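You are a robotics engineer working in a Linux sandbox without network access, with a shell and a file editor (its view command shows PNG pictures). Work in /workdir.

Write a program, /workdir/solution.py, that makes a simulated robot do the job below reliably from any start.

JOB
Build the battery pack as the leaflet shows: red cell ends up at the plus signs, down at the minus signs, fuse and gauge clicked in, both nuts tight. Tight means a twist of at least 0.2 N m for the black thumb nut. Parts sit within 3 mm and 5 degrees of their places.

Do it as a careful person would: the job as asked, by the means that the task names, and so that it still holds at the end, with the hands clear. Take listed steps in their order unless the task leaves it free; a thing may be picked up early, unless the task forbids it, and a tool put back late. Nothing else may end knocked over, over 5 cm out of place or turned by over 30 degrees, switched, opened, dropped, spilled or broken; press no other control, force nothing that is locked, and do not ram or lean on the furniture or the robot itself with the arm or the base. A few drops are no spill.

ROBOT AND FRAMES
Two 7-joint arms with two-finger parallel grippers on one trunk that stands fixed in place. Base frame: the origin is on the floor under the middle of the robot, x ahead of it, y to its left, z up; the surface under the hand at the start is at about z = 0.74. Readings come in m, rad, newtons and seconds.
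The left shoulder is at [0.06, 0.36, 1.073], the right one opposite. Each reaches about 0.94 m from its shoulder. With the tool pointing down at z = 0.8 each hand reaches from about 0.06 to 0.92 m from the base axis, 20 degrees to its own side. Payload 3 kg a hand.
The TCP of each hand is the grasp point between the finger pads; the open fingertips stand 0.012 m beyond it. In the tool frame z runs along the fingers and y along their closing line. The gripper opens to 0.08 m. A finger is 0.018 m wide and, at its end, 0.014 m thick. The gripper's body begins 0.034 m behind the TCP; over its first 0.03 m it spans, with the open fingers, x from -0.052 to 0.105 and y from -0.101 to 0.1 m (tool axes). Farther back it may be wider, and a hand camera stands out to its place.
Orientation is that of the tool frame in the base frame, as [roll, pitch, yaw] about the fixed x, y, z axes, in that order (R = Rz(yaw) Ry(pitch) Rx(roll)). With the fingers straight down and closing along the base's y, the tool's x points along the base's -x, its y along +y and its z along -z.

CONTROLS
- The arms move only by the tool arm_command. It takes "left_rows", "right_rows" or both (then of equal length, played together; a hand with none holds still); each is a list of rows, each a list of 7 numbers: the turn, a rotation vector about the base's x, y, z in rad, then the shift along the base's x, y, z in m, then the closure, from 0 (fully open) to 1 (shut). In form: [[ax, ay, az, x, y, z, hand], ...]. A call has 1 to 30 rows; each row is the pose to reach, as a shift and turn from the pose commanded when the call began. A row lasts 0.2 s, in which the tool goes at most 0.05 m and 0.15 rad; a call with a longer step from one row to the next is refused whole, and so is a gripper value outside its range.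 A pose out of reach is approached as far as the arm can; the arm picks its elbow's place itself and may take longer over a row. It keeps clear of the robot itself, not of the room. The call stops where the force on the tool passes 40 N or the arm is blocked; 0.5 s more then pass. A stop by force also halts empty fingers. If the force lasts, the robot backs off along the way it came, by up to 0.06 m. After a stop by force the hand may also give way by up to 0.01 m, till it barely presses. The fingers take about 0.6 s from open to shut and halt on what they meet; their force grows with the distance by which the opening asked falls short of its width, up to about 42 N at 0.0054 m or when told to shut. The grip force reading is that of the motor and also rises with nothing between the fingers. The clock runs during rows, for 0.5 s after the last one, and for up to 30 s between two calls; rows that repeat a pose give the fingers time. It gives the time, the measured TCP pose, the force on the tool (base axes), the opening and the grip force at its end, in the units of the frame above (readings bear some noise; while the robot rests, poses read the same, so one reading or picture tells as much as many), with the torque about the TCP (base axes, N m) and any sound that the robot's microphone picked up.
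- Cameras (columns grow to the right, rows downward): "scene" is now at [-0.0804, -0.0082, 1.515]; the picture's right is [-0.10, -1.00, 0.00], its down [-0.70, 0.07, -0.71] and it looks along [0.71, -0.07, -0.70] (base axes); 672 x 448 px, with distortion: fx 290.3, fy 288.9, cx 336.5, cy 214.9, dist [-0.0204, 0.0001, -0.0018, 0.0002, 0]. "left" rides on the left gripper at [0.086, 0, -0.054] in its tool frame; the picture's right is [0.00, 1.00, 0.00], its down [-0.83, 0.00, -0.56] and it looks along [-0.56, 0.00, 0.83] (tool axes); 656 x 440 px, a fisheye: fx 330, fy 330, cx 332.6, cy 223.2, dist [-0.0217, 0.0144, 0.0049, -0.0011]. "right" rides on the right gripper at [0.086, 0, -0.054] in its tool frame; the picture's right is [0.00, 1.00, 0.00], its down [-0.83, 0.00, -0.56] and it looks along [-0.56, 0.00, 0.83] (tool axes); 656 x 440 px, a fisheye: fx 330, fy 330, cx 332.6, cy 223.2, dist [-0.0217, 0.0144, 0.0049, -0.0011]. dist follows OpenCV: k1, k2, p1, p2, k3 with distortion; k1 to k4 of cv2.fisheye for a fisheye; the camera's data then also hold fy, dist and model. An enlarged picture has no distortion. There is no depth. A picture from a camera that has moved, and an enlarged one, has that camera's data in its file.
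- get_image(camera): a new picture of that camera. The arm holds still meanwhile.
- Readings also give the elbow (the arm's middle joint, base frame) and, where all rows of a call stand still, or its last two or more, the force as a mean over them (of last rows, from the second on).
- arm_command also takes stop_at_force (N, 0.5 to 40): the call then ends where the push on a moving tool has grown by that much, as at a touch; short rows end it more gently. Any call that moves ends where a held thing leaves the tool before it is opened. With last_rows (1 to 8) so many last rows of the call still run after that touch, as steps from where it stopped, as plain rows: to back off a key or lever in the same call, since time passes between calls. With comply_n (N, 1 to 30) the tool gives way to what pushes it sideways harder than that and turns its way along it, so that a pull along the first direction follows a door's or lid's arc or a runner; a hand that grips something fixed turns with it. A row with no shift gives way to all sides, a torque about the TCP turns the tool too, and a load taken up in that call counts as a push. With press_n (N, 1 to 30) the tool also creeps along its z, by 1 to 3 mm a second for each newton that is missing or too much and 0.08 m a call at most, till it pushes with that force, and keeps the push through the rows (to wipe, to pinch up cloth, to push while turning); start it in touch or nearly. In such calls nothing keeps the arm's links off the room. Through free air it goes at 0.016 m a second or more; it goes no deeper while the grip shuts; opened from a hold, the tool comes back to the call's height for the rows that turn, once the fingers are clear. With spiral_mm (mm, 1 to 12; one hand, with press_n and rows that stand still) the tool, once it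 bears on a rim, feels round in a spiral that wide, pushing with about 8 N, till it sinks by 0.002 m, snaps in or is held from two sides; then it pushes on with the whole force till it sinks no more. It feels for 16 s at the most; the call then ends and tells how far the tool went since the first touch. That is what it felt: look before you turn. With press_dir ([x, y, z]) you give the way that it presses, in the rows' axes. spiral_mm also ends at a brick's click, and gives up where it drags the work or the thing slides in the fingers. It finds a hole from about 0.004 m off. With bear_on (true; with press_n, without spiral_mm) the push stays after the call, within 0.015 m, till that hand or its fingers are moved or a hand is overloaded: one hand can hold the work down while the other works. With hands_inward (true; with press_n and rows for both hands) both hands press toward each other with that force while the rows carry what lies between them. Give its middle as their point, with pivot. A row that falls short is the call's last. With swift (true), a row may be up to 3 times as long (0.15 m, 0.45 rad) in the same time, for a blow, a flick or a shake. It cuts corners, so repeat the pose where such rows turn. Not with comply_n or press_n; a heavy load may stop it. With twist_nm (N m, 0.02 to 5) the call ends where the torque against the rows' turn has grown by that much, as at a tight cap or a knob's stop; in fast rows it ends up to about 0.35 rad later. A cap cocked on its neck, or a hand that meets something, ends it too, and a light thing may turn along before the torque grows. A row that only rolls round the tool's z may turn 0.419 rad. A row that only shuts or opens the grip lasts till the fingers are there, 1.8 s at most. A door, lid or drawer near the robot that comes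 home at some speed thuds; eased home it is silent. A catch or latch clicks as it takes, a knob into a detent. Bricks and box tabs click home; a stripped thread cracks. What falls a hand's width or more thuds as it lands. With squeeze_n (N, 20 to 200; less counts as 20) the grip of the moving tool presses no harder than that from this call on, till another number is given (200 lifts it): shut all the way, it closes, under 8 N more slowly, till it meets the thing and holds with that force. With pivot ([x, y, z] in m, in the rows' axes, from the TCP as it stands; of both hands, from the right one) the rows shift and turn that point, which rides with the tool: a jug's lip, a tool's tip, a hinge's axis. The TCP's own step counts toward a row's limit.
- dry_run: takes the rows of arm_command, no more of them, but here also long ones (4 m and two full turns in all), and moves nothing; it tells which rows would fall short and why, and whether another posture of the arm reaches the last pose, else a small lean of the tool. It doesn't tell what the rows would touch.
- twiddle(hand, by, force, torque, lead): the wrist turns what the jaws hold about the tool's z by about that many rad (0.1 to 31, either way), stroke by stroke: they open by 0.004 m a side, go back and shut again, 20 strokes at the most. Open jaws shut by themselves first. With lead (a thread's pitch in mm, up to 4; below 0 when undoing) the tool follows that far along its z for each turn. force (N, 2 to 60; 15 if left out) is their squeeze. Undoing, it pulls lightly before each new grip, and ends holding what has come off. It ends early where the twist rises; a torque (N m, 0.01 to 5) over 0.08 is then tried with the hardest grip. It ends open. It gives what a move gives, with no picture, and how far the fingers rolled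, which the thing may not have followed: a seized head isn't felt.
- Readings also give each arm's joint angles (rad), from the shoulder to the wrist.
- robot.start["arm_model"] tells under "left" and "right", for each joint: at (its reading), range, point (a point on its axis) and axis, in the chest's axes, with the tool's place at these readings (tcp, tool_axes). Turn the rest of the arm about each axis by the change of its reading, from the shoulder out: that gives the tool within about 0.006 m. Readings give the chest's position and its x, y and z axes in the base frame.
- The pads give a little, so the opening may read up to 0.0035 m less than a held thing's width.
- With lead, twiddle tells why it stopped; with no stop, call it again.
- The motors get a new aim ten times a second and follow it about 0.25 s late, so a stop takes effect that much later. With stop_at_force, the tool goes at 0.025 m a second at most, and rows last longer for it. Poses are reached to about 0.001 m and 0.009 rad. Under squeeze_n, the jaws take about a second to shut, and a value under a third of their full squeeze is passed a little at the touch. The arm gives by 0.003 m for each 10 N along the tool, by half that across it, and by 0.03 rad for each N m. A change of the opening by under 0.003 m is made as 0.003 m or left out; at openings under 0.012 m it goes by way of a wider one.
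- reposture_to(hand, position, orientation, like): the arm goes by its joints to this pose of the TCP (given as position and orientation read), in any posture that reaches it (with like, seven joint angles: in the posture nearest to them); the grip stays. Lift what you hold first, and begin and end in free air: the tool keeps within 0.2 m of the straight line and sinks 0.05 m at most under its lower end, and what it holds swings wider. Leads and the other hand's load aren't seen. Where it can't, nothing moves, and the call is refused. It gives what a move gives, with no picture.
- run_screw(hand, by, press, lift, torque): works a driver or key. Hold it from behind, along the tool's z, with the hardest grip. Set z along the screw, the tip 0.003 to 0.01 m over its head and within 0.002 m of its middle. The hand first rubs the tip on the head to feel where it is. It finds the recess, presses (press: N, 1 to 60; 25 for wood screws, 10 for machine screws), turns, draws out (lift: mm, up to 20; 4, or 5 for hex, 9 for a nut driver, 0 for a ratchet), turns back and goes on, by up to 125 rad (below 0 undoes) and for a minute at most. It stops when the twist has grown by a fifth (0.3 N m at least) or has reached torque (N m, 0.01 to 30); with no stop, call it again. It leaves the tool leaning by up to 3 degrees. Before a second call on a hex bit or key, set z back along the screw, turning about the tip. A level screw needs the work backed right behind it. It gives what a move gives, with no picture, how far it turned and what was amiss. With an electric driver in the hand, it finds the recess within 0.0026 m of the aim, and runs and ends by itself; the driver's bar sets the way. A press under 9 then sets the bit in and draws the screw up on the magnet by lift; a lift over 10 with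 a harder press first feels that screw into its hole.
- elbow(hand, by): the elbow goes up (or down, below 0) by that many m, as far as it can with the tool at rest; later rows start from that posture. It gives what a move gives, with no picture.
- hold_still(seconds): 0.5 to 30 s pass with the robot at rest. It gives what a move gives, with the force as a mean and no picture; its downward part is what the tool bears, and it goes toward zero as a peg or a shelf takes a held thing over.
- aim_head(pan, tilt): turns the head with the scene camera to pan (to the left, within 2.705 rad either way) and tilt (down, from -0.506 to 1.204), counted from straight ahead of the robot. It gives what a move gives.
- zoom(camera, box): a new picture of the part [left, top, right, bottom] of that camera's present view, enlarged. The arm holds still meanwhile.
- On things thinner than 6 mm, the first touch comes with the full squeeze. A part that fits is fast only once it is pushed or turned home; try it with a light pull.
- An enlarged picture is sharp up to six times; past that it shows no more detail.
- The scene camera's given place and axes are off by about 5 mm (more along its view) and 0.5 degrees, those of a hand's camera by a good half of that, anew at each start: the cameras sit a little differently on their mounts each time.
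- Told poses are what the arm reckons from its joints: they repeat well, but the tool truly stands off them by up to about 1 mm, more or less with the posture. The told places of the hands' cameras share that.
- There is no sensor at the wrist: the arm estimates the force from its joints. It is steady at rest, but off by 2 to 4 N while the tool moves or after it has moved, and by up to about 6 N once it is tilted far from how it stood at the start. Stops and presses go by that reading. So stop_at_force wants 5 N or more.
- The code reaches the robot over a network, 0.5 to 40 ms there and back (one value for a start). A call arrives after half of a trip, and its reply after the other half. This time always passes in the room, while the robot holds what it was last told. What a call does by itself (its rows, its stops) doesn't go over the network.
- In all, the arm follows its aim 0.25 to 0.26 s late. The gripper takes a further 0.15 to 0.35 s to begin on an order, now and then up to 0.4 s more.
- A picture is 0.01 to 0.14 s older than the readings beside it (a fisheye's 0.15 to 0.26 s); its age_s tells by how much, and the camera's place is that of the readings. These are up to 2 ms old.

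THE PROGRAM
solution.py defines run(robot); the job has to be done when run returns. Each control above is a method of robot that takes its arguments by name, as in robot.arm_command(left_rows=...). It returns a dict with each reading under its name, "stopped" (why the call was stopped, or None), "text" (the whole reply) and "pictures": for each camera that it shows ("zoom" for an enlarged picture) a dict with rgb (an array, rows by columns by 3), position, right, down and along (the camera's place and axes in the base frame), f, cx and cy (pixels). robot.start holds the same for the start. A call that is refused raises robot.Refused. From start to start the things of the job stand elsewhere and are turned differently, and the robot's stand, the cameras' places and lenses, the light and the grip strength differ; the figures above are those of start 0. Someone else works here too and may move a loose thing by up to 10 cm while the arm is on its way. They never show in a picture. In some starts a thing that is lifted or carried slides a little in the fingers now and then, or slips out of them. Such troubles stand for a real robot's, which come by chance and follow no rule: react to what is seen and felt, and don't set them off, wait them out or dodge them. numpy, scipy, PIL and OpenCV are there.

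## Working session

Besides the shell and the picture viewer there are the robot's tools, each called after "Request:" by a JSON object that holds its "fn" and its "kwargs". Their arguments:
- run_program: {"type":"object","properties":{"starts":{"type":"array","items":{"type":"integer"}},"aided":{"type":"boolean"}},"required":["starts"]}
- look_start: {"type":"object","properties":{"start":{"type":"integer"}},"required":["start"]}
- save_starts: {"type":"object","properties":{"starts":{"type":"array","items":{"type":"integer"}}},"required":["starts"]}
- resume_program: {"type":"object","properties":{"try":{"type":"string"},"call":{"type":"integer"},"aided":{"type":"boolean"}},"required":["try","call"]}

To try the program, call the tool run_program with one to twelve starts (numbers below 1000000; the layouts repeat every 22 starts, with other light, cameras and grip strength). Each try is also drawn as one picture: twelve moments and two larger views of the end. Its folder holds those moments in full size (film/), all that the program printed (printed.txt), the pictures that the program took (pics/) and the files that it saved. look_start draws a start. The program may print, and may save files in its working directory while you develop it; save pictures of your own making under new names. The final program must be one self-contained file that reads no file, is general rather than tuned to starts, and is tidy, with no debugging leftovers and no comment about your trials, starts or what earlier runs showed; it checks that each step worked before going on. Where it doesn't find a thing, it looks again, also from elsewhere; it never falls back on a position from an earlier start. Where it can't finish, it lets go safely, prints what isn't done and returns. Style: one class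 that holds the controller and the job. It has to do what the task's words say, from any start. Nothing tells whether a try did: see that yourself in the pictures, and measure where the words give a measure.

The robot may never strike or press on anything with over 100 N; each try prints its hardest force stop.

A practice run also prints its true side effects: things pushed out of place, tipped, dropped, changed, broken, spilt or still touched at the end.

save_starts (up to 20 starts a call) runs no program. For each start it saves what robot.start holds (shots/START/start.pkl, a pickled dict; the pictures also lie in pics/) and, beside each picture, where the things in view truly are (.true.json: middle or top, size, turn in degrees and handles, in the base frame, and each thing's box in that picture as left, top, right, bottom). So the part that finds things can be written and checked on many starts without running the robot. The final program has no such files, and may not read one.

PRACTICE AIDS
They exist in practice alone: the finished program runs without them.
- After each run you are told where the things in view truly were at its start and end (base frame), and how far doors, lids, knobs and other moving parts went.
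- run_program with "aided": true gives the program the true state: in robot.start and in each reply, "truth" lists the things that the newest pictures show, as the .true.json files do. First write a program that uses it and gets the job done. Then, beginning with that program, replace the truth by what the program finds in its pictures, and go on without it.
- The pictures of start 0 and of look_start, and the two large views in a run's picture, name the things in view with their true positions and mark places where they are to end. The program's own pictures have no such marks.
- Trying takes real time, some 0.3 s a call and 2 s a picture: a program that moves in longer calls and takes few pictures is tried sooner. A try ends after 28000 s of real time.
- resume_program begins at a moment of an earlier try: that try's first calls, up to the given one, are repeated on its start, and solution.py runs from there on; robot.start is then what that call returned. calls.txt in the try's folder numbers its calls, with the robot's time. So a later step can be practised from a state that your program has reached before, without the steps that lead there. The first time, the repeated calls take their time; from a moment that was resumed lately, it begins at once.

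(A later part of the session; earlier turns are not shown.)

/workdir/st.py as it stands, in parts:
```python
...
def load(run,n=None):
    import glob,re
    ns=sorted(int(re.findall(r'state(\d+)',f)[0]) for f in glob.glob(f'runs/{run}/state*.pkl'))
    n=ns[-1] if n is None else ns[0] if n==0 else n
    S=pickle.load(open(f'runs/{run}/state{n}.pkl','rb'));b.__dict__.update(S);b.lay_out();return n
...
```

```bash
cd /workdir; cat src/a_head.py src/c_robot.py
```

```text
"""Builds the battery pack of the leaflet with two arms, guided by shape models of its parts.

The hand cameras find the holder, and then each loose part, by fitting the models' edges to their pictures.
A part goes to its seat in one or more hops; a hop takes it and puts it on a free spot (a stage), upright
into a foam block or the fuse's stand (a nest), or into the pack (its goal). Each hop ends with a look at
the part, and a part that is not where it should be is looked for and planned for anew.

Places and poses are 4 x 4 frames in the base frame, in m; the kit's measures are given in mm.
"""

from itertools import accumulate, product

import cv2
import numpy as np
from scipy import ndimage
from scipy.optimize import least_squares
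from scipy.spatial import ConvexHull, cKDTree
from scipy.spatial.transform import Rotation

MM = 1e-3
DEG = np.pi / 180
X, Y, Z = np.eye(3)
DOWN = np.diag([-1.0, 1.0, -1.0])

# An edge is sought where one of these mixes of log(R, G, B) falls from its inside to its outside.
ANY, DARK, LIGHT, GREEN, YELLOW, WARM, BLUE, TEAL, RED = range(9)
MIXES = np.array([[0, 0, 0], [-.33, -.33, -.33], [.33, .33, .33], [-.6, 1, -.4], [.5, .5, -1],
                  [1, 0, -1], [-1, 0, 1], [-1, 1, 0], [1, -1, 0]], np.float32)


def turn(vector):
    """The rotation matrix of a rotation vector."""
    return Rotation.from_rotvec(vector).as_matrix()


def turn_of(matrix):
    """The rotation vector of a matrix or a frame."""
    return Rotation.from_matrix(matrix[..., :3, :3]).as_rotvec()


def pose(position=(0, 0, 0), axes=np.eye(3)):
    """One frame, or many if several positions or axes are given."""
    result = np.zeros(np.broadcast_shapes(np.shape(position)[:-1], np.shape(axes)[:-2]) + (4, 4))
    result[..., :3, :3], result[..., :3, 3], result[..., 3, 3] = axes, position, 1
    return result


def spun(degrees):
    """Frames turned about z."""
    return pose(axes=turn(np.multiply.outer(np.multiply(degrees, DEG), Z)))


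def inverse(frame):
    return pose(-frame[:3, :3].T @ frame[:3, 3], frame[:3, :3].T)


def carry(frame, points):
    """Points given in one frame, or in each of many, as seen from outside it."""
    if frame.ndim == 2:
        return points @ frame[:3, :3].T + frame[:3, 3]
    return points @ frame[:, :3, :3].transpose(0, 2, 1) + frame[:, None, :3, 3]


def shifted(frame, shift):
    return pose(frame[..., :3, 3] + shift, frame[..., :3, :3])


def nudged(frame, change, about=None):
    """The frame shifted by change[:3] and turned by change[3:], at its own origin or in the frame about."""
    about = pose(frame[:3, 3]) if about is None else about
    return about @ pose(change[:3], turn(change[3:])) @ inverse(about) @ frame


def spreads(values):
    """Shifts in mm and turns in degrees, three of each by turns, in m and rad."""
    return np.multiply(values, np.resize(np.repeat([MM, DEG], 3), len(values)))


def unit(vectors):
    return vectors / (np.linalg.norm(vectors, axis=-1, keepdims=True) + 1e-12)


def oblong(length, width, z, at=(0, 0), radius=0.0):
    """A level rectangle with round corners, counterclockwise, in mm."""
    points = []
    for quarter, corner in enumerate([(1, 1), (-1, 1), (-1, -1), (1, -1)]):
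        middle = np.add(at, np.multiply(corner, (length / 2 - radius, width / 2 - radius)))
        for angle in (quarter + np.linspace(0, 1, 4 if radius else 1)) * np.pi / 2:
            points.append([*(middle + radius * np.array([np.cos(angle), np.sin(angle)])), z])
    return np.array(points)


def circle(diameter, z, at=(0, 0), sides=32):
    angle = np.arange(sides) * 2 * np.pi / sides
    return np.stack([at[0] + diameter / 2 * np.cos(angle), at[1] + diameter / 2 * np.sin(angle),
                     np.full(sides, z)], 1)


def block(length, width, low, high, at=(0, 0), radius=0.0, bevel=0.0):
    """The corners of an upright box with round or bevelled edges."""
    inner = (length - 2 * bevel, width - 2 * bevel)
    rings = [oblong(*inner, z, at, radius) for z in (low, high)]
    if bevel:
        rings += [oblong(*size, z, at) for z in (low + bevel, high - bevel)
                  for size in ((length, inner[1]), (inner[0], width))]
    return np.vstack(rings)


def rod(diameter, low, high, at=(0, 0), sides=32):
    """The corners of an upright cylinder."""
    return np.vstack([circle(diameter, z, at, sides) for z in (low, high)])


def upright(loop, y):
    """A level loop stood up on the wall at y, facing away from the origin."""
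    stood = np.stack([loop[:, 0], np.full(len(loop), y), loop[:, 1]], 1)
    return stood if y < 0 else stood[::-1]


def girth(points):
    """The middle one of the three extents of these points, from mm to m."""
    return np.median(np.ptp(points, axis=0)) * MM


def shape(solids, marks=(), bands=(), spacing=2.0):
    """A model from convex solids (corners, outline mix, crease mix), flat marks (loop, mix)
    and the edges of bands round its z axis (loop, the way out of the band, mix)."""
    planes, corners, lines = [], [], []
    for points, rim, crease in solids:
        hull = ConvexHull(points)
        planes.append(np.unique(hull.equations.round(6), axis=0) * [1, 1, 1, MM])
        corners.append(points[hull.vertices] * MM)
        for face, neighbours in enumerate(hull.neighbors):
            for skipped, other in enumerate(neighbours):
                one, two = hull.equations[face, :3], hull.equations[other, :3]
                if other > face and one @ two < 0.9999 and rim is not None:
                    start, end = points[np.delete(hull.simplices[face], skipped)]
                    sharp = crease is not None and one @ two < 0.5
                    lines.append((start, end, one, two, one + two, rim, crease if sharp else -1, girth(points)))
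    for loop, mix in marks:
        following = np.roll(loop, -1, axis=0)
        normal = unit(np.cross(loop, following).sum(0))
        lines += [(start, end, normal, normal, np.cross(end - start, normal), -1, mix, girth(loop))
                  for start, end in zip(loop, following)]
    for loop, out, mix in bands:
        for start, end in zip(loop, np.roll(loop, -1, axis=0)):
            normal = unit((start + end) * [1, 1, 0])
            lines.append((start, end, normal, normal, out, -1, mix, girth(loop)))
    samples = []
    for start, end, *rest in lines:
        length = np.linalg.norm(end - start)
        count = max(1, round(length / spacing))
        samples += [((start + (end - start) * (k + 0.5) / count) * MM, (end - start) / length, *rest,
                     length / count / spacing) for k in range(count)]
    names = ("point", "tangent", "face1", "face2", "out", "rim", "crease", "girth", "weight")
    model = {name: np.array(column) for name, column in zip(names, zip(*samples))}
    return dict(model, planes=planes, corners=corners, extent=np.vstack(corners))


def fluted(model, count, depth):
    """The model with a groove of this depth in each of the sides of its first solid, whose outline is dark."""
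    points, planes = model["point"], model["planes"][0]
    wave = abs(np.cos(count / 2 * np.arctan2(points[:, 1], points[:, 0]))) ** 3 * (model["rim"] == DARK)
    points -= depth * MM * wave[:, None] * unit(points * [1, 1, 0])
    planes[:, 3] += 1.1 * depth * MM * np.linalg.norm(planes[:, :2], axis=1)
    return model


def skin(solids, spacing):
    """Points spread over the surfaces of convex solids (corners in m), their corners among them."""
    points = [np.vstack(solids)]
    for corners in solids:
        for a, b, c in corners[ConvexHull(corners).simplices]:
            count = int(2 * max(np.linalg.norm(side) for side in (b - a, c - a, c - b)) / spacing) + 1
            one, two = (share.ravel() / count for share in np.indices((count + 1, count + 1)))
            points.append((a + one[:, None] * (b - a) + two[:, None] * (c - a))[one + two <= 1.001])
    points = np.vstack(points)
    first = np.unique(np.floor(points / spacing), axis=0, return_index=True)[1]
    return points[np.union1d(first, np.arange(sum(map(len, solids))))]


def widened(heights, reach):
    """A map of heights in which all is wider by so many cells."""
    return cv2.dilate(heights, cv2.getStructuringElement(cv2.MORPH_ELLIPSE, (2 * reach + 1,) * 2))


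def attitude(swing, yaw):
    """Tool axes: straight down with that yaw, then leant by the level rotation vector swing."""
    return turn(swing) @ turn(np.multiply.outer(yaw, Z)) @ DOWN


def swing_and_yaw(tool):
    """The inverse of attitude."""
    across = np.cross(-Z, tool[:3, 2])
    swing = unit(across) * np.arctan2(np.linalg.norm(across), -tool[2, 2])
    level = turn(-swing) @ tool[:3, :3] @ DOWN
    return swing, np.arctan2(level[1, 0], level[0, 0])


def wrapped(angle):
    return (angle + np.pi) % (2 * np.pi) - np.pi




class PackBuilder:
    """Finds the kit with the hand cameras, plans grips round what stands in the way, and builds the pack."""

    SIDES = {"left": 1, "right": -1}
    OTHER = {"left": "right", "right": "left"}
    CORNER, CELLS = np.array([0.2, -0.95]), (1050, 1700)    # the relief's corner, and its cells of 1 mm

    def __init__(self, robot):
        self.robot, self.now = robot, robot.start
        self.models = make_models()
        self.kinds = make_kinds(self.models)
        self.finger = shape([(solid, ANY, None) for solid in FINGER])
        self.palm = shape([(solid, ANY, None) for solid in PALM[:1]], spacing=50)
        self.finger_skin = skin([solid * MM for solid in FINGER], 4.5 * MM)
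        self.palm_skin = np.vstack([skin([solid * MM for solid in PALM[:4]], 10 * MM),
                                    skin([solid * MM for solid in PALM[4:]], 25 * MM),
                                    np.mgrid[-12:13:8, -84:85:8, -35:-34].reshape(3, -1).T * MM])
        for kind, facts in self.kinds.items():
            self.prepare(kind, facts)
        self.chest = pose(robot.start["chest position"])
        self.arms = {hand: {name: np.array(value) for name, value in robot.start["arm_model"][hand].items()}
                     for hand in self.SIDES}
        self.offset = {hand: np.zeros(3) for hand in self.SIDES}
        self.aim = {hand: self.tool(hand) for hand in self.SIDES}
        self.closure = dict.fromkeys(self.SIDES, 0.0)
        self.lens = {hand: robot.start["pictures"][hand] for hand in self.SIDES}
        self.mount = {hand: inverse(self.tool(hand)) @ self.told_pose(self.lens[hand]) for hand in self.SIDES}
        self.skew = {hand: pose() for hand in self.SIDES}
        self.arrivals = dict.fromkeys(self.SIDES, 1)
        self.held = dict.fromkeys(self.SIDES)
        self.holder, self.scenery, self.parts, self.mat_colour = None, [], [], {}

    def sift(self, kind, grips, firm=0):
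        """Keeps the grips in which the hand clears the part itself; all but the first few are weak ones."""
        frames, widths, costs = map(np.array, zip(*grips))
        points = carry(frames, self.palm_skin[self.palm_skin[:, 2] > -0.06])
        clear = (widths < 0.08 - PLAY) & np.all([(points @ planes[:, :3].T + planes[:, 3]).max(2).min(1) > 3 * MM
                                                 for planes in self.models[kind]["planes"][:2]], 0)
        return dict(frames=frames[clear], widths=widths[clear], costs=costs[clear], weak=np.flatnonzero(clear) >= firm)

    def prepare(self, kind, facts):
        """Notes a part's grips and measures."""
        model = self.models[kind]
        facts["grips"] = self.sift(kind, facts["firm"] + facts.get("weak", []), len(facts["firm"]))
        facts.update({name: self.sift(kind, facts[name]) for name in ("rough", "touch") if name in facts})
        facts["spins"] = spun(np.arange(facts["turns"]) * 360 / facts["turns"])
        facts["skin"] = skin([corners[::1 + len(corners) // 24] for corners in model["corners"]], 10 * MM)
        facts["middle"] = (model["extent"].min(0) + model["extent"].max(0)) / 2
        facts["radius"] = np.linalg.norm(model["extent"] - facts["middle"], axis=1).max()

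    # ------------------------------------------------------------ the robot

    def call(self, control, **arguments):
        """Uses one of the robot's controls, and keeps its newest readings."""
        reply = getattr(self.robot, control)(**arguments)
        if "left_position" in reply:
            self.now = reply
        return reply

    def tool(self, hand):
        """The measured pose of a tool."""
        axes = Rotation.from_euler("xyz", self.now[hand + "_orientation"]).as_matrix()
        return pose(self.now[hand + "_position"] + self.offset[hand], axes)

    def opening(self, hand):
        return self.now[hand + "_width"]

    def force(self, hand):
        return np.array(self.now[hand + "_ft_force"])

    def shoulder(self, hand):
        return carry(self.chest, self.arms[hand]["point"][0])

    def joints(self, hand):
        return np.array(self.now[hand + "_joint angles"])

    def rows(self, hand, poses):
        """Tool poses as rows for arm_command."""
        start = self.aim[hand]
        return [[*map(float, turn_of(goal[:3, :3] @ start[:3, :3].T)), *map(float, goal[:3, 3] - start[:3, 3]),
                 self.closure[hand]] for goal in poses]

    def play(self, hand, poses, **options):
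        """Takes the tool through these poses, one a row; returns why it was stopped, or None."""
        poses = list(poses)
        while poses:
            poses = self.straight(self.aim[hand], poses[0], 0.048)[:-1] + poses
            turned = np.linalg.norm(turn_of(np.array(poses[:30])[:, :3, :3] @ self.aim[hand][:3, :3].T), axis=1)
            count = max(1, np.argmax(np.append(turned > 2.8, True)))
            reply = self.call("arm_command", **{hand + "_rows": self.rows(hand, poses[:count])}, **options)
            self.aim[hand], poses = poses[count - 1], poses[count:]
            miss = inverse(self.aim[hand]) @ self.tool(hand)
            give = (3 + np.linalg.norm(self.force(hand))) * MM
            if reply["stopped"] or "press_n" in options or np.linalg.norm(miss[:3, 3]) > give \
                    or np.linalg.norm(turn_of(miss)) > 0.04:
                self.aim[hand], self.arrivals[hand] = self.tool(hand), 0 if "press_n" in options else 2
            if reply["stopped"] and self.held[hand] and "left the tool" in reply["stopped"]:
                raise RuntimeError(f"the {self.held[hand][0]['kind']} slipped out of the fingers")
            if reply["stopped"]:
                return reply["stopped"]
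        return None

    def settle(self, hand):
        """In free air the readings scatter about the commanded pose, so their mean tells where that is."""
        self.arrivals[hand] += 1
        miss = inverse(self.aim[hand]) @ self.tool(hand)
        share = 1 / self.arrivals[hand]
        self.aim[hand] = self.aim[hand] @ pose(share * miss[:3, 3], turn(share * turn_of(miss)))

    def straight(self, start, goal, step=0.04):
        """The poses of a straight move."""
        shift, angle = goal[:3, 3] - start[:3, 3], turn_of(goal[:3, :3] @ start[:3, :3].T)
< truncated lines 318-382 >
...orm(wrist, axis=1), bend, roll / DEG, twist / DEG

    def headroom(self, relief, balls):
        """How high the wrist stands over the things below it."""
        return (balls[..., 2] - self.height(relief["ball"], balls)).min(-1)

    def strain(self, hand, tools, relief, margin=6 * MM):
        """How ill the arm takes each of these tool poses; infinite if it can't, or if the wrist would touch things."""
        balls, spare, bend, roll, twist = self.posture(hand, tools)
        room = self.headroom(relief, balls)
        cost = (np.maximum(0, (22 * MM - spare) / (16 * MM)) ** 2 + np.maximum(0, (30 * MM - room) / (15 * MM)) ** 2
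                + np.minimum(0, (bend + 0.25) / 0.15) ** 2 + np.minimum(0, (bend - 0.15) * (25 + roll) / 18) ** 2
                + (roll / 85) ** 2 + (roll / 65) ** 8 + 0.3 * (twist / 150) ** 4 + ((twist + roll / 2) / 162) ** 20)
        able = (spare > margin) & (room > margin) & (bend > -0.48) & (roll < 70) & (twist < 152)
        return np.where(able, cost, np.inf)

    def raise_relief(self, heights, model, place):
        """Raises the heights to the top of a model."""
        for corners in model["corners"]:
            corners = carry(place, corners)
            planes = np.unique(ConvexHull(corners).equations.round(5), axis=0)
            planes[:, 3] -= 0.5 * MM * np.linalg.norm(planes[:, :2], axis=1)
            low = np.clip((corners[:, :2].min(0) - self.CORNER) / MM - 1, 0, self.CELLS).astype(int)
            high = np.clip((corners[:, :2].max(0) - self.CORNER) / MM + 3, 0, self.CELLS).astype(int)
            x, y = (self.CORNER[k] + MM * np.arange(low[k], high[k]) for k in (0, 1))
            top, bottom = np.full((len(x), len(y)), np.inf), np.full((len(x), len(y)), -np.inf)
            for a, b, c, d in planes:
                level = -(a * x[:, None] + b * y + d) / (c if abs(c) > 1e-6 else 1e-6)
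                top, bottom = (top, np.maximum(bottom, level)) if c < -1e-6 else (np.minimum(top, level), bottom)
            patch = heights[low[0]:high[0], low[1]:high[1]]
            patch[:] = np.maximum(patch, np.where(top >= bottom, np.minimum(top, corners[:, 2].max()), 0))

    def relief(self, without=(), extra=()):
        """Maps of the height of all that stands on the table, widened by nothing, 1, 5 and 14 mm,
        and of the least height for the middle of one of the wrist's balls."""
        heights = self.ground.copy()
        for model, place in [self.item(part) for part in self.parts
                             if not any(part is other for other in without)] + list(extra):
            self.raise_relief(heights, model, place)
        maps = {reach: widened(heights, reach) for reach in (0, 1, 5, 14)}
        coarse = maps[14][2::5, 2::5]
        maps["ball"] = np.maximum(widened(coarse, 5) + BALL, widened(coarse, 9) + 0.7 * BALL).repeat(5, 0).repeat(5, 1)
        return maps

    def height(self, heights, points):
        """What a map of heights holds below these points."""
        index = np.clip((points[..., :2] - self.CORNER) / MM + 0.5, 0, np.subtract(self.CELLS, 1)).astype(int)
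        return heights[index[..., 0], index[..., 1]]

    def gap(self, heights, frames, points):
        """For each frame, the least height of these points in it over a map."""
        world = carry(frames, points)
        return (world[..., 2] - self.height(heights, world)).min(-1)

    def finger_points(self, openings):
        """Points on both fingers, in the tool's frame."""
        one = self.finger_skin + np.multiply.outer(openings, Y / 2)[..., None, :]
        return np.concatenate([one, one * [1, -1, 1]], -2)

    def crowding(self, relief, tools, openings):
        """How near the hand comes to things at each of these poses; infinite if it touches them."""
        cost = np.zeros(len(tools))
        for chunk in np.array_split(np.arange(len(tools)), len(tools) // 500 + 1):
            for palm, reach, least, price in ((False, 1, 0.2, np.inf), (True, 5, 2, np.inf), (False, 5, 0, 0.7),
                                              (True, 14, 6, 0.5)):
                chunk = chunk[np.isfinite(cost[chunk])]
                points = self.palm_skin if palm else self.finger_points(openings[chunk])
                cost[chunk[self.gap(relief[reach], tools[chunk], points) < least * MM]] += price
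        return cost

    # ------------------------------------------------------------ moving through the room

    def chain(self, hand, joints):
        """The tool's pose at these joint angles, a point on each joint's axis, and those axes."""
        arm = self.arms[hand]
        turns = turn(arm["axis"] * (joints - arm["at"])[:, None])
        links = pose(arm["point"] - np.einsum("kij,kj->ki", turns, arm["point"]), turns)
        frames = np.array(list(accumulate(links, np.matmul, initial=self.chest)))[1:]
        points, axes = (np.einsum("kij,kj->ki", frames[:, :3, :3], arm[name]) for name in ("point", "axis"))
        return frames[-1] @ pose(arm["tcp"], arm["tool_axes"].T), points + frames[:, :3, 3], axes

    def contortion(self, hand, joints):
        """How far the elbow has swung from its highest place, or the upper arm has rolled; 1 is too far to stay."""
        shoulder, elbow, wrist = self.chain(hand, joints)[1][[0, 3, 4]]
        level = unit(np.cross(Z, wrist - shoulder))
        swivel = np.arctan2((elbow - shoulder) @ level, (elbow - shoulder) @ np.cross(unit(wrist - shoulder), level))
        return max(abs(swivel) / (20 * DEG), abs(joints[2]) / 0.6)

    def rehearse(self, hand, poses, relief):
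        """How ill the arm would follow these poses, turning its joints as little as it can, as it does.

        Up to 1 is well, and from 2 on it must not be tried."""
        joints, (lowest, highest), ill = self.joints(hand), self.arms[hand]["range"].T, 0.0
        for goal in poses:
            for _ in range(12):
                tool, points, axes = self.chain(hand, joints)
                miss = np.append((goal - tool)[:3, 3], turn_of(goal @ inverse(tool)))
                if np.linalg.norm(miss) < MM:
                    break
                slopes = np.hstack([np.cross(axes, tool[:3, 3] - points), axes])
                joints = np.clip(joints + slopes @ np.linalg.solve(slopes.T @ slopes + 1e-4 * np.eye(6), miss),
                                 lowest, highest)
            room = self.headroom(relief, points[4] - self.SIDES[hand] * BALLS @ axes[[5, 4]])
            spare, play = REACH - np.linalg.norm(points[4] - points[0]), np.minimum(joints - lowest, highest - joints)
            ill = max(ill, np.linalg.norm(miss) / (3 * MM), 2 - room / (15 * MM), 2.3 - spare / (5 * MM),
                      1.4 - play.min() / 0.25, self.contortion(hand, joints) / 1.4, abs(joints[4]) / 1.7)
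            if ill >= 2:
                break
        return ill

    def route(self, hand, goal, relief, opening):
        """Poses that lead up, over all that is in the way and down to the goal; None if none do."""
        start, points = self.aim[hand], np.vstack([self.finger_points(opening), self.palm_skin])
        if self.held[hand]:
            part, grip = self.held[hand]
            points = np.vstack([points, carry(inverse(grip), self.kinds[part["kind"]]["skin"])])
        swings, yaws = zip(*map(swing_and_yaw, (start, goal)))
        middles = [np.arctan2(*(end[:3, 3] - self.shoulder(hand))[1::-1]) - self.SIDES[hand] * 45 * DEG
                   for end in (start, goal)]
        yaws = [middle + wrapped(yaw - middle) for yaw, middle in zip(yaws, middles)]
        share = np.linspace(0, 1, 61)
        bump = np.minimum(1, 4 * np.minimum(share, 1 - share))
        near = np.linalg.norm(goal[:2, 3] - start[:2, 3]) < 0.05 and abs(yaws[1] - yaws[0]) < 0.5
        options = []
        for sway, pull, righting in product((0, 0.3, -0.3), (0, 0.05, -0.06, 0.12), (0, 0.5, 1)):
            places = start[:3, 3] + np.outer(share, goal[:3, 3] - start[:3, 3])
            inward = bump[:, None] * unit((self.shoulder(hand) - places) * [1, 0.5, 0])
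            swing = (swings[0] + np.outer(share, swings[1] - swings[0])) * (1 - righting * bump)[:, None]
            places, swing = places + pull * inward, swing + sway * inward
            path = pose(places, attitude(swing, yaws[0] + share * (yaws[1] - yaws[0])))
            lift = np.maximum(10 * MM - self.gap(relief[14], path, points),
                              35 * MM - self.headroom(relief, self.posture(hand, path)[0]))
            if not near:
                lift = np.maximum(lift, MAT_TOP + 0.075 - carry(path, points)[..., 2].min(1))
            path[:, 2, 3] = self.envelope(share, places[:, 2] + np.maximum(lift, 0))
            if path[:, 2, 3].max() < max(start[2, 3], goal[2, 3], 0.97) + 0.03:
                up = self.straight(start, path[0]) + [path[0]] if path[0, 2, 3] > start[2, 3] + MM else []
                down = [path[-1]] + self.straight(path[-1], goal) if path[-1, 2, 3] > goal[2, 3] + MM else []
                poses = up + self.paced(path) + down
                ill = self.rehearse(hand, poses, relief)
                if ill <= 1:
                    return poses
                options += [(ill + 0.3 * abs(sway) + abs(pull) + 0.05 * righting, poses)] * int(ill < 2)
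        return min(options, key=lambda option: option[0])[1] if options else None

    @staticmethod
    def paced(path):
        """The poses along a path that lie one row apart."""
        steps = np.hstack([np.diff(path[:, :3, 3], axis=0), turn_of(path[1:] @ np.linalg.inv(path[:-1]))])
        rows = np.linalg.norm(steps.reshape(-1, 2, 3), axis=2) / (0.042, 0.13)
        length = np.append(0, np.cumsum(rows.max(1) + 1e-6))
        marks = np.interp(np.linspace(0, length[-1], int(length[-1]) + 2)[1:], length, np.arange(len(path)))
        index = np.minimum(marks.astype(int), len(steps) - 1)
        return [nudged(path[k], (mark - k) * steps[k]) for k, mark in zip(index, marks)]

    @staticmethod
    def envelope(share, heights):
        """The lowest arch that lies over all the heights."""
        hull = ConvexHull(np.stack([np.append(share, [0, 1]), np.append(heights, [0, 0])], 1))
        index = np.sort(hull.vertices[hull.vertices < len(share)])
        return np.interp(share, share[index], heights[index])

    def home(self, hand):
        """The pose at which a hand is out of the way."""
        limit = -1 if self.holder is None else round(self.holder[1, 3] - WALL + 0.15, 1)
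        return pose((0.42, max(limit, 0.42 * self.SIDES[hand]), 1.03), DOWN)

    def follow(self, hand, poses):
        """Goes along a route, and raises the elbow if it has strayed sideways."""
        stop = self.play(hand, poses + poses[-1:] * 2)
        if stop:
            self.rise(hand, 0.04)
            raise RuntimeError(f"the {hand} hand was stopped on its way: {stop}")
        if self.contortion(hand, self.joints(hand)) > 0.8:
            self.call("elbow", hand=hand, by=0.1)
            self.aim[hand], self.arrivals[hand] = self.tool(hand), 1
        if np.any(self.aim[hand] != poses[-1]):
            self.glide(hand, poses[-1], rest=2)

    def surroundings(self, hand):
        """The relief of all but what this hand holds."""
        return self.relief([self.held[hand][0]] if self.held[hand] else [])

    def retire(self, hand):
        """Takes a hand out of the way, by its joints if there is no other route, and unwinds its arm there."""
        home = self.home(hand)
        if np.linalg.norm(self.aim[hand] - home) > 0.05:
            poses = self.route(hand, home, self.surroundings(hand), self.opening(hand))
            if poses:
                self.follow(hand, poses)
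            else:
                self.rise(hand, max(0, home[2, 3] - self.aim[hand][2, 3]))
        if np.linalg.norm(self.aim[hand] - home) > 0.05 or self.contortion(hand, self.joints(hand)) > 1:
            self.call("reposture_to", hand=hand, position=list(home[:3, 3] - self.offset[hand]),
                      orientation=[np.pi, 0, np.pi], like=[0, -0.5, 0, 2.7, 0, 1, 0])
            self.aim[hand], self.arrivals[hand] = self.tool(hand), 1

    def approach(self, hand, goal, opening=None):
        """Moves a hand, and what it holds, to a pose in free air; the other hand gets out of the way first.

        Returns whether it has got there."""
        self.retire(self.OTHER[hand])
        relief, widest = self.surroundings(hand), max(self.opening(hand), opening or 0)
        poses = self.route(hand, goal, relief, widest)
        if poses is None:
            self.retire(hand)
            poses = self.route(hand, goal, relief, widest)
        if poses is None:
            return False
        if opening is not None:
            self.closure[hand] = float(np.clip(1 - opening / 0.08, 0, 1))
        self.follow(hand, poses)
        self.settle(hand)
        return np.linalg.norm(self.tool(hand)[:3, 3] - goal[:3, 3]) < 12 * MM

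    def travel(self, hand, goal, opening=None):
        """Like approach, for a pose that has to be reached."""
        if not self.approach(hand, goal, opening):
            raise RuntimeError(f"there is no way for the {hand} hand")

    def viewpoints(self, hand, point, distance, relief, flattest=32):
        """Tool poses from which the hand's camera looks at a point, with their costs."""
        yaw, pitch = (grid.ravel() for grid in np.meshgrid(np.arange(-180, 180, 15) * DEG,
                                                           np.arange(-24, flattest + 1, 8) * DEG))
        tools = pose(axes=turn(np.outer(yaw, Z)) @ turn(np.outer(-pitch, Y)) @ DOWN)
        eyes = self.eye(hand, tools)
        tools = shifted(tools, point - distance * unit(eyes[:, :3, 2] - 0.12 * eyes[:, :3, 1]) - eyes[:, :3, 3])
        cost = self.strain(hand, tools, relief, 10 * MM)
        points = np.vstack([self.finger_points(0.08), self.palm_skin])
        lowest = carry(tools, points)[..., 2].min(1)
        cost[(self.gap(relief[14], tools, points) < 15 * MM) | (lowest < MAT_TOP + 0.075)] = np.inf
        turned = np.linalg.norm(turn_of(tools[:, :3, :3] @ self.aim[hand][:3, :3].T), axis=1)
        return tools, cost + 0.15 * turned

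    def look_from(self, hand, point, radius, distance, sight):
        """A picture of a point, seen as nearly along sight as the arm and the things round it allow; None if the
        arm can't get there."""
        relief = self.relief()
        tools, cost = self.viewpoints(hand, point, distance, relief)
        sights = unit(point - self.eye(hand, tools)[:, :3, 3])
        rays = point - np.linspace(radius, distance, 25)[:, None, None] * sights
        cost += 6 * np.linalg.norm(sights - unit(np.array(sight)), axis=1)
        cost += sum(2 * (self.height(relief[reach], rays) > rays[..., 2]).any(0) for reach in (0, 5, 14))
        for index in np.argsort(cost)[:3]:
            if np.isfinite(cost[index]) and self.approach(hand, tools[index], 0.08):
                return self.snap(hand, point, radius)
        return None
```

```bash
cd /workdir; cat src/f_plan.py
```

```text
    # ------------------------------------------------------------ planning hops

    def handling(self, kind, grips, places, relief, rise=0.05, sweep=0):
        """What it costs to hold a part at each place, and the tool's pose there, by hand, place and grip.

        With sweep, the hand must be able to turn the part through that many degrees there."""
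        spins = spun(np.arange(0, 360, 15)) if sweep else self.kinds[kind]["spins"]
        tools = places[:, None, None] @ spins @ grips["frames"][:, None]
        cost = np.full((2,) + tools.shape[:3], np.inf)
        down = tools[..., 2, 2] < -0.55
        for side, hand in enumerate(self.SIDES):
            cost[side][down] = np.maximum(*(self.strain(hand, shifted(tools[down], up * Z), relief)
                                            for up in (0, rise)))
        some = np.isfinite(cost).any(0)
        openings = np.broadcast_to(grips["widths"][:, None] + PLAY, some.shape)
        cost[:, some] += self.crowding(relief, tools[some], openings[some])
        cost = ndimage.maximum_filter1d(cost, 1 + sweep // 15, mode="wrap")
        place, grip = np.indices(tools.shape[:2])
        return cost.min(-1), tools[place, grip, cost.argmin(-1)]

    def taking(self, part, grips, relief):
        """Like handling, where the part lies; what has failed before costs more."""
        cost, tools = self.handling(part["kind"], grips, part["place"][None], relief)
        for tool in part["failed"]:
            cost += 2 * np.exp(-np.linalg.norm(tools - tool, axis=(-2, -1)) / 0.3)
        return cost + grips["costs"], tools

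    def clearings(self, kind, rests, relief, count=8):
        """Free places on the mat, clear of the holder's own, where a part can rest in one of these ways."""
        facts = self.kinds[kind]
        turns = self.holder @ spun(np.arange(0, 360 / facts["turns"], 30))
        level = np.uint8(abs(relief[0] - self.holder[2, 3]) < 1.5 * MM)
        grid = np.mgrid[-360:361:10, -170:121:10, 0:1].reshape(3, -1).T * MM
        spots = carry(self.holder, grid[(abs(grid[:, 0]) > 0.13) | (grid[:, 1] < -0.07)])
        room = self.height(cv2.distanceTransform(level, cv2.DIST_L2, 5), spots) * MM
        score = np.minimum(room, facts["radius"] + 0.04) - 0.12 * np.linalg.norm(spots[:, :2] - (0.62, 0), axis=1)
        chosen = []
        for _ in range(count):
            chosen.append(spots[score.argmax()])
            score[np.linalg.norm(spots - chosen[-1], axis=1) < 0.17 / np.sqrt(count)] = -1
        places = np.concatenate([
            pose(np.array(chosen)[:, None] - carry(rest, self.models[kind]["extent"])[:, 2].min() * Z,
                 (turns @ rest)[:, :3, :3]).reshape(-1, 4, 4) for rest in rests])
        on_mat = (self.height(self.floor, carry(places, facts["skin"])) > self.holder[2, 3] - 2 * MM).all(1)
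        apart = (abs(carry(inverse(self.holder) @ places, facts["skin"])[..., :2]) > (0.085, 0.042)).any(2).all(1)
        free = self.gap(relief[5 if kind == "holder" else 14], places, facts["skin"]) > -1.5 * MM
        return places[on_mat & apart & free]

    def nests(self, kind, relief):
        """Places in the foam blocks or the fuse's stand where a part stays upright, each with a cost."""
        if kind == "fuse":
            return [(self.spot(*FUSE_STAND) @ pose(-4 * MM * Z, turn(X * tilt * DEG)) @ pose(7 * MM * Z), abs(tilt) / 4)
                    for tilt in (0, 3, -3, 6, -6)]
        facts = self.kinds[kind]
        empty = [at for at in FOAMS if self.height(relief[14], self.spot(*at)[:3, 3]) < self.holder[2, 3] + 0.024]
        return [(self.spot(*at, z) @ turned @ rest, 0) for (z, rest), at, turned
                in product(facts.get("nests", ()), empty, spun(np.arange(0, 360 / facts["turns"], 30)))]

    def askew(self, kind, places):
        """By how many degrees a part at each of these places is tilted from the nearest of its proper rests."""
        facts = self.kinds[kind]
        ups = (np.array(facts["rests"] + facts.get("stands", []))[:, None] @ facts["spins"])[..., 2, :3]
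        return np.arccos(np.clip((places[..., 2, :3] @ ups.reshape(-1, 3).T).max(-1), -1, 1)) / DEG

    def grabs(self, part):
        """Rough grips of a part, whichever way round it lies; those across and along it cost least."""
        kind, axes = part["kind"], pose(axes=part["place"][:3, :3])
        corners, level = carry(axes, self.models[kind]["extent"]) / MM, self.middle(kind, axes)[2] / MM
        angle = cv2.minAreaRect(np.float32(corners[:, :2]))[2]
        leans = (0, 15, -15, 30, -30, 40, -40, 48, -48)
        return self.sift(kind, [(inverse(axes) @ frame, width, cost + 0.2 * abs(depth - 5) + 20 * bool(skew % 90))
                                for depth, skew in product((8, 5, 3, 1), range(0, 180, 15)) for frame, width, cost
                                in snatches(corners, Z, level - depth, leans, angles=[angle + skew])])

    def turn_over(self, part):
        """A hop that lays a fallen part on a free spot, as nearly the right way up as the hand can turn it."""
        kind, relief, grips = part["kind"], self.relief([part]), self.grabs(part)
        first, takes = self.taking(part, grips, relief)
        spots = np.unique(self.clearings(kind, [pose()], relief)[:, :2, 3], axis=0)
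        yaws, leans = np.mgrid[-180:180:30, -54:55:9].reshape(2, -1) * DEG
        attitudes = pose(axes=turn(np.outer(yaws, Z)) @ turn(np.outer(leans, Y)) @ DOWN)
        options = []
        for side, _, grip in zip(*np.nonzero(first < first.min() + 15)):
            hand, hold = list(self.SIDES)[side], inverse(part["place"]) @ takes[side, 0, grip]
            places = attitudes @ inverse(hold)
            tilts = self.askew(kind, places)
            places, tilts = places[tilts < tilts.min() + 12], tilts[tilts < tilts.min() + 12]
            lowest = carry(places, self.models[kind]["extent"])[..., 2].min(1)
            for spot, drop in product(spots[::2], (0, 0.007, 0.015, 0.025)):
                stages = shifted(places, np.append(spot, self.holder[2, 3] + drop) - np.outer(lowest, Z))
                costs = sum(self.strain(hand, shifted(stages @ hold, up * Z), relief) for up in (0, 0.05))
                costs += first[side, 0, grip] + np.maximum(0, tilts - 10) / 3 + 150 * drop
                options += [(cost, hand, grip, hold, stage) for cost, stage in zip(costs, stages) if cost < np.inf]
        for cost, hand, grip, hold, stage in sorted(options, key=lambda option: option[0])[:8000]:
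            if self.crowding(relief, (stage @ hold)[None], grips["widths"][[grip]] + PLAY)[0] < np.inf:
                return dict(part=part, hand=hand, width=grips["widths"][grip], rough=True, cost=cost + 4 * HOP,
                            take=part["place"] @ hold, place=stage, purpose="stage")
        return None

    def tow(self, part):
        """A hop in which a shut fingertip draws a part that no grip reaches over the mat, to a better place."""
        model, place = self.item(part)
        relief, points = self.relief([part]), self.kinds[part["kind"]]["skin"]
        leans, headings, yaws = np.mgrid[0:51:5, -90:91:10, -180:180:15].reshape(3, -1) * DEG
        axes = attitude(leans[:, None] * (turn(np.outer(headings, Z)) @ -Y), yaws)
        tips = carry(pose(axes=axes), self.finger_points(0.0))
        top = np.append(carry(place, model["corners"][0].mean(0))[:2], carry(place, points)[:, 2].max())
        touches, options = pose(top - tips[np.arange(len(tips)), tips[..., 2].argmin(1)], axes), []

        def ease(hand, tools):
            cost = sum(self.strain(hand, shifted(tools, up * Z), relief) for up in (0, 0.03))
            able = np.isfinite(cost)
            cost[able] += self.crowding(relief, tools[able], np.zeros(able.sum()))
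            return cost

        tools = {hand: touches[np.argsort(ease(hand, touches))[:60]] for hand in self.SIDES}
        for length, way in product((0.025, 0.05, 0.09), spun(np.arange(90, 271, 22.5))[:, :3, 0]):
            path = np.outer(np.linspace(0, length, 8), way)
            if self.gap(relief[5], shifted(place, path[1:]), points).min() > -1.5 * MM:
                costs = {hand: np.max([ease(hand, shifted(tools[hand], shift)) for shift in path], 0) for hand in tools}
                hand, end = min(costs, key=lambda hand: costs[hand].min()), shifted(place, path[-1])
                if costs[hand].min() < np.inf:
                    onward = min(40, self.access(dict(part, place=end), [part])[0]) + 100 * np.linalg.norm(end[:2, 3])
                    options.append(dict(part=part, hand=hand, take=tools[hand][costs[hand].argmin()], place=end,
                                        purpose="drag", cost=costs[hand].min() + onward))
        return min(options, key=lambda hop: hop["cost"], default=None)

    def cheapest(self, part, grips, taking, putting, extra, purposes, rough=False):
        """The best hop among these ways to take a part and to put it down, which cost that much extra."""
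        (first, takes), (second, puts) = taking, putting
        total = first + second + extra
        side, place, grip = np.unravel_index(total.argmin(), total.shape)
        take, put = takes[side, 0, grip], puts[side, place, grip]
        return dict(part=part, hand=list(self.SIDES)[side], width=grips["widths"][grip], rough=rough, cost=total.min(),
                    take=take, place=put @ inverse(take) @ part["place"], purpose=purposes[place])

    def stagings(self, part, relief, taking, ends, aside):
        """The best hops to a place on the way, given what it costs to end the way with each hand and grip."""
        kind, facts = part["kind"], self.kinds[part["kind"]]
        count = 900 if kind == "holder" else 24 if aside else 8
        clearings = self.clearings(kind, facts.get("stands", facts["rests"]), relief, count)
        priced = [(place, float(kind == "cell")) for place in clearings] + self.nests(kind, relief)
        if not priced:
            return []
        stages, prices = map(np.array, zip(*priced))
        purposes = np.where(np.arange(len(stages)) < len(clearings), "stage", "nest")
        grips, onward = facts["grips"], np.full((len(stages), 1), np.inf)
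        putting = self.handling(kind, grips, stages, relief)
        for _ in range(3):
            ending = np.concatenate([ends, putting[0] + onward], 1).min(1, keepdims=True)
            onward = (HOP + prices + (putting[0] + grips["costs"] + ending).min((0, 2)))[:, None]
        if aside:
            onward = np.where(aside(stages)[:, None], np.minimum(onward, 30), np.inf)
        hops = [self.cheapest(part, grips, taking, putting, onward, purposes)]
        if "rough" in facts and taking[0].min() > ROUGH:
            best = np.argsort(self.taking(part, facts["rough"], relief)[0].min((0, 1)))[:60]
            grips, onward[purposes == "nest"] = {name: column[best] for name, column in facts["rough"].items()}, np.inf
            hops.append(self.cheapest(part, grips, self.taking(part, grips, relief),
                                      self.handling(kind, grips, stages, relief), onward + ROUGH, purposes, True))
        return hops

    def plan(self, part, goals, penalties, aside=None):
        """The best next hop of a part on its way to one of the goals; None if there is no way.

        With aside, which tells the places that may be used, the hop ends on a stage in any case."""
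        kind, grips, relief = part["kind"], self.kinds[part["kind"]]["grips"], self.relief([part])
        taking = self.taking(part, grips, relief)
        putting = self.handling(kind, grips, goals, relief, *((0.036, STROKE) if kind == "nut" else (0.07, 0)))
        extra = penalties[:, None] + np.where(grips["weak"], np.inf, 0)
        hops = [] if aside else [self.cheapest(part, grips, taking, putting, extra, ["goal"] * len(goals))]
        if aside or hops[0]["cost"] > HOP:
            hops += self.stagings(part, relief, taking, putting[0] + extra, aside)
        return min((hop for hop in hops if hop["cost"] < np.inf), key=lambda hop: hop["cost"], default=None)
```

```bash
cd /workdir; cat > g15.py <<'E'
import json,glob,numpy as np,collections
D=collections.defaultdict(list)
for f in sorted(glob.glob('runs/068_start*/drops.json')):
    for e in json.load(open(f)):
        at,end=np.array(e['at']),np.array(e['end'])
        lost = e['n']==0
        d=np.linalg.norm((end-at)[:2])
        D[(e['high'],e['v'])].append((d if not lost else np.nan, end[2], lost, at[:2].round(2), (end-at)[:2].round(3), e['stop']))
for k,v in sorted(D.items()):
    d=np.array([x[0] for x in v]); z=np.array([x[1] for x in v])
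    print(k,len(v),'lost',sum(x[2] for x in v),'standing',(z>0.778).sum(),'d med %.3f p75 %.3f max %.3f'%(np.nanmedian(d),np.nanpercentile(d,75),np.nanmax(d)))
    print('   ',np.sort((d*1000).round()))
    for x in v:
        if x[2] or x[0]>0.09: print('      ',x)
E
python g15.py; cat src/g_handle.py
```

```text
(0.032, 0.07) 24 lost 0 standing 18 d med 0.015 p75 0.027 max 0.051
    [ 2.  4.  5.  5.  5.  6.  6.  9. 11. 12. 13. 14. 16. 16. 19. 20. 24. 26.
 27. 29. 35. 36. 41. 51.]
(0.032, 0.21) 22 lost 0 standing 16 d med 0.028 p75 0.046 max 0.073
    [ 4. 10. 11. 13. 15. 16. 16. 16. 27. 28. 28. 28. 29. 30. 31. 35. 50. 52.
 59. 61. 68. 73.]
(0.075, 0.07) 23 lost 0 standing 15 d med 0.012 p75 0.043 max 0.237
    [  1.   3.   3.   6.   9.   9.   9.  11.  11.  11.  12.  12.  15.  16.
  28.  36.  41.  44.  52.  66. 178. 181. 237.]
       (np.float64(0.2370775621640867), np.float64(0.009), False, array([-0.15,  0.32]), array([-0.232,  0.049]), 'None')
       (np.float64(0.1780644163129483), np.float64(0.757), False, array([-0.05,  0.17]), array([ 0.171, -0.049]), 'None')
       (np.float64(0.18105170396296993), np.float64(0.009), False, array([-0.14,  0.14]), array([0.084, 0.16 ]), 'None')
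(0.075, 0.21) 23 lost 0 standing 14 d med 0.045 p75 0.059 max 0.074
    [ 3.  4. 21. 23. 29. 32. 38. 41. 41. 44. 45. 45. 48. 51. 52. 53. 55. 63.
 69. 71. 72. 73. 74.]

    # ------------------------------------------------------------ taking and placing

    def lower(self, hand, goal, step=2.5 * MM, force=7):
        """Moves gently to a pose unless something is touched; returns how far above it the tool is then."""
        self.glide(hand, goal, step, stop_at_force=force)
        return self.tool(hand)[2, 3] - goal[2, 3]

    def press(self, hand, force, rows=3, **options):
        """Pushes straight down with this force."""
        self.play(hand, [self.aim[hand]] * rows, press_n=force, press_dir=[0, 0, -1], **options)
        self.aim[hand] = shifted(self.aim[hand], -0.3 * MM * force * Z)

    def rub(self, hand, shifts):
        """Presses down lightly while the tool goes through these level shifts, or until it meets resistance."""
        path = shifted(self.aim[hand], shifts)
        for first in range(0, len(path), 30):
            path[:, 2, 3] = self.aim[hand][2, 3]
            if self.play(hand, path[first:first + 30], press_n=7, press_dir=[0, 0, -1], stop_at_force=13):
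                return

    def rise(self, hand, height):
        self.glide(hand, shifted(self.aim[hand], height * Z), 0.015, rest=2)
        self.settle(hand)

    def apart(self, kind, one, other):
        """How far two places of a part are from each other, in m and degrees, its symmetry aside."""
        turned = one @ self.kinds[kind]["spins"]
        angle = np.linalg.norm(turn_of(turned[:, :3, :3] @ other[:3, :3].T), axis=1).min()
        if kind in ("cell", "nut"):
            angle = np.arccos(np.clip(one[:3, 2] @ other[:3, 2], -1, 1))
        return np.linalg.norm(self.middle(kind, one) - self.middle(kind, other)), angle / DEG

    def forget(self, part):
        """Strikes out a part that is not where it was thought to be, and looks for it."""
        self.parts = [other for other in self.parts if other is not part]
        self.seek(self.middle(part["kind"], part["place"]) * [1, 1, 0] + MAT_TOP * Z)

    def inspect(self, part, hand, above, opening):
        """Takes a hand to a pose above a part; returns where the part is seen and how well that matches.

        A part that is hidden from there is looked at from elsewhere."""
        kind, middle = part["kind"], self.middle(part["kind"], part["place"])
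        self.travel(hand, above, opening)
        view = self.snap(hand, middle, self.kinds[kind]["radius"] + 0.012)
        place, match = self.examine(kind, part["place"], [view], part, coloured=False)
        if match < 0.7:
            looser = self.examine(kind, part["place"], [view], part, coloured=False, freely=True)
            place, match = looser if looser[1] > match + 0.15 else (place, match)
        if kind in LOPSIDED:
            reverse = self.examine(kind, place @ spun(180), [view], part, coloured=False)
            place, match = reverse if reverse[1] > match + 0.03 else (place, match)
        if match < 0.4 and self.outline(*self.item(part), view, self.around(middle, part))["seen"] < 0.5:
            place, match = self.study(kind, part["place"], part)
            self.travel(hand, above, opening)
            return self.settled(kind, place), match * self.plausible(kind, place, part)
        return place, match

    def take(self, hop):
        """Looks at the part from just above and grips it; returns whether it is in the hand."""
        part, hand = hop["part"], hop["hand"]
        kind, opening = part["kind"], hop["width"] + PLAY
        grip = inverse(part["place"]) @ hop["take"]
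        height = max(0.035, 0.014 - self.gap(self.relief()[5], hop["take"], self.finger_points(opening)))
        place, match = self.inspect(part, hand, shifted(hop["take"], height * Z), opening)
        if match < 0.4:
            self.forget(part)
            return False
        moved, turned = self.apart(kind, place, part["place"])
        part["place"] = place = self.settled(kind, place) if kind == "nut" else place
        if moved > 5 * MM or turned > 6:
            return False
        tool = place @ grip
        self.glide(hand, shifted(tool, height * Z))
        feel = 1.5 * MM * (kind == "fuse" and abs(place[2, 2]) < 0.5)
        self.lower(hand, shifted(tool, 4 * MM * Z), 4 * MM)
        short = self.lower(hand, shifted(tool, -feel * Z), MM, 5)
        if short < 3.5 * MM + feel:
            if feel:
                self.glide(hand, shifted(self.tool(hand), 0.7 * MM * Z))
            offset = inverse(tool) @ self.tool(hand)
            self.set_jaws(hand, 0)
            least = max(2 * MM, hop["width"] * (0.4 if hop["rough"] else 1) - 4.5 * MM)
            if least < self.opening(hand) < hop["width"] + 2 * MM:
                self.held[hand] = (part, grip @ pose(offset[:3, 3] * [1, 0, 1], turn(turn_of(offset) * Y)))
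                return True
            self.set_jaws(hand, opening)
        part["failed"].append(hop["take"])
        self.rise(hand, height)
        return False

    def check_grip(self, hand, view, rough):
        """Measures how the held part sits between the fingers."""
        part, grip = self.held[hand]
        model, tool = self.models[part["kind"]], view["tool"]
        others, expected = self.around(tool[:3, 3], part), tool @ inverse(grip)
        spread, about = (4, 2, 4, 10, 10, 15) if rough else (3, 1, 3, 1, 5, 1), tool
        pitches, asides = (0, 12, -12, 25, -25), (0, 2.5, -2.5)
        if part["kind"] == "nut" and not rough:     # it lies flat on both pads, and can only slide down
            spread, about = (0.4, 1, 3, 0.02, 0.02, 0.02), pose(tool[:3, 3], attitude(0 * X, swing_and_yaw(tool)[1]))
            pitches = asides = (0,)
        best = (None, 0.0)
        for pitch, slide, aside in product(pitches, (0, -2, 2, 5, 10), asides):
            if best[1] < (0.5 if pitch else 0.7) and not (pitch and aside):
                guess = nudged(expected, spreads((aside, 0, slide, 0, pitch, 0)), about)
                place, share = self.fit(model, guess, [view], others, spread, 3, about)
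                change = inverse(place) @ expected
                share -= 0.3 * np.linalg.norm(turn_of(change)) + 15 * np.linalg.norm(change[:3, 3]) * (not rough)
                best = max(best, (place, share), key=lambda found: found[1])
        if best[1] < 0.3 or self.opening(hand) < 2 * MM:
            raise RuntimeError(f"the {part['kind']} is not held as it should be")
        self.held[hand] = (part, inverse(best[0]) @ tool)

    def hover(self, hand, place, aside=0.0, rough=False):
        """Takes the held part to just above all that stands round a place, and checks the grip there.

        Returns a picture of both, and the height."""
        part, grip = self.held[hand]
        facts, relief = self.kinds[part["kind"]], self.relief([part])
        height = max(0.0, -self.gap(relief[14], place, facts["skin"])) + 0.009
        over = shifted(place, height * Z - aside * self.holder[:3, 1])
        self.travel(hand, over @ grip)
        middle = (self.middle(part["kind"], over) + place[:3, 3]) / 2
        view = self.snap(hand, middle, facts["radius"] + 0.02 + height / 3)
        self.check_grip(hand, view, rough)
        tool = (place @ self.held[hand][1])[None]
        room = min(self.gap(relief[1], tool, self.palm_skin), self.headroom(relief, self.posture(hand, tool)[0]))
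        if room < 0 and not rough:
            raise RuntimeError(f"the {part['kind']} has turned too far in the fingers")
        return view, height

    def drift(self, hand, view, support, near):
        """The small motion that takes a support (model, place) to where the picture shows it."""
        part, grip = self.held[hand]
        others = [item for item in self.around(near, part) if item[0] is not support[0]]
        others.append((self.models[part["kind"]], view["tool"] @ inverse(grip)))
        place, share = self.fit(*support, [view], others, (1.5, 1.5, 1, 0.2, 0.2, 0.4), 3, pose(near))
        return place @ inverse(support[1]) if share > 0.35 else pose()

    def let_go(self, hand, opening):
        """Opens the jaws; what they held stays where it is."""
        if self.held[hand]:
            part, grip = self.held[hand]
            part["place"], self.held[hand] = self.tool(hand) @ inverse(grip), None
        self.set_jaws(hand, opening)

    def set_down(self, hand, place, rough):
        """Lowers the held part at a place until it touches something; returns how far above the place that is."""
        view, height = self.hover(hand, place, rough=rough)
        tool = shifted(view["tool"], -height * Z) if rough else place @ self.held[hand][1]
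        self.glide(hand, shifted(tool, height * Z), 0.02, rest=1)
        return self.lower(hand, shifted(tool, -4 * MM * Z), 1.5 * MM, 5) - 4 * MM

    def rub_in(self, hand, holder):
        """Presses on the holder with shut fingertips and circles, so that it drops between its corner stops."""
        cost, tools = (values[list(self.SIDES).index(hand), 0]
                       for values in self.taking(holder, self.kinds["holder"]["touch"], self.relief()))
        if not np.isfinite(cost.min()):
            raise RuntimeError(f"the {hand} hand can't press on the holder")
        self.rise(hand, 0.045)
        self.travel(hand, shifted(tools[cost.argmin()], 0.07 * Z))
        self.set_jaws(hand, 0)
        self.glide(hand, shifted(tools[cost.argmin()], 0.01 * Z), stop_at_force=7)
        self.lower(hand, shifted(tools[cost.argmin()], -0.01 * Z), 1.5 * MM, 5)
        radii = np.interp(np.arange(60), (0, 24, 44, 59), (1, 3, 3, 0)) * MM
        self.rub(hand, radii[:, None] * spun(np.arange(60) * 20)[:, :3, 0])
        self.rise(hand, 0.01)

    def drag(self, hop):
        """Draws a part over the mat with a shut fingertip, and looks where it has got to."""
        part, hand = hop["part"], hop["hand"]
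        self.travel(hand, shifted(hop["take"], 0.03 * Z), 0)
        self.lower(hand, shifted(hop["take"], -4 * MM * Z), 1.5 * MM, 5)
        self.rub(hand, np.linspace(0, (hop["place"] - part["place"])[:3, 3], 30))
        part["place"] = shifted(part["place"], (self.tool(hand) - hop["take"])[:3, 3] * [1, 1, 0])
        self.rise(hand, 0.03)
        self.forget(part)

    def park(self, hand):
        """Sets the held part down on a free spot of the mat, as it hangs in the fingers, and lets go."""
        part, grip = self.held[hand]
        relief, hanging = self.relief([part]), inverse(self.holder) @ self.tool(hand) @ inverse(grip)
        rests = spun(np.arange(0, 360, 360 / min(12, self.kinds[part["kind"]]["turns"]))) @ pose(axes=hanging[:3, :3])
        tools = self.clearings(part["kind"], rests, relief) @ grip
        tools = np.concatenate([shifted(tools, lift * MM * Z) for lift in (3, 8, 16)])
        cost = (sum(self.strain(hand, shifted(tools, up * Z), relief) for up in (0, 0.04)) + 300 * tools[:, 2, 3]
                + self.crowding(relief, tools, np.full(len(tools), self.opening(hand) + PLAY)))
        if not np.isfinite(cost).any():
            raise RuntimeError(f"there is no room to set the {part['kind']} down")
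        self.travel(hand, shifted(tools[cost.argmin()], 0.03 * Z))
        self.lower(hand, shifted(tools[cost.argmin()], -0.02 * Z), 2 * MM, 5)
        self.let_go(hand, self.opening(hand) + PLAY)

    def put(self, hand, place, support):
        """Lowers the held part to a place on or in its support (model, place), feeling for it if need be."""
        kind = self.held[hand][0]["kind"]
        for _ in range(4):
            view, height = self.hover(hand, place, 0.055 * (self.kinds[kind]["radius"] > 0.05))
            tool = self.drift(hand, view, support, place[:3, 3]) @ place @ self.held[hand][1]
            self.glide(hand, shifted(tool, height * Z), 0.02, rest=1)
            self.settle(hand)
            for _ in range(3):
                if self.lower(hand, tool, 1.2 * MM if kind == "gauge" else 2.5 * MM) < 2 * MM:
                    return
                before = self.tool(hand)
                self.press(hand, 8, spiral_mm=3)
                if self.tool(hand)[2, 3] < tool[2, 3] + 2 * MM:
                    return
                if before[2, 3] - self.tool(hand)[2, 3] < 3 * MM:
                    break
                tool[:2, 3] = self.tool(hand)[:2, 3]
        raise RuntimeError(f"the {kind} does not go in")
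```

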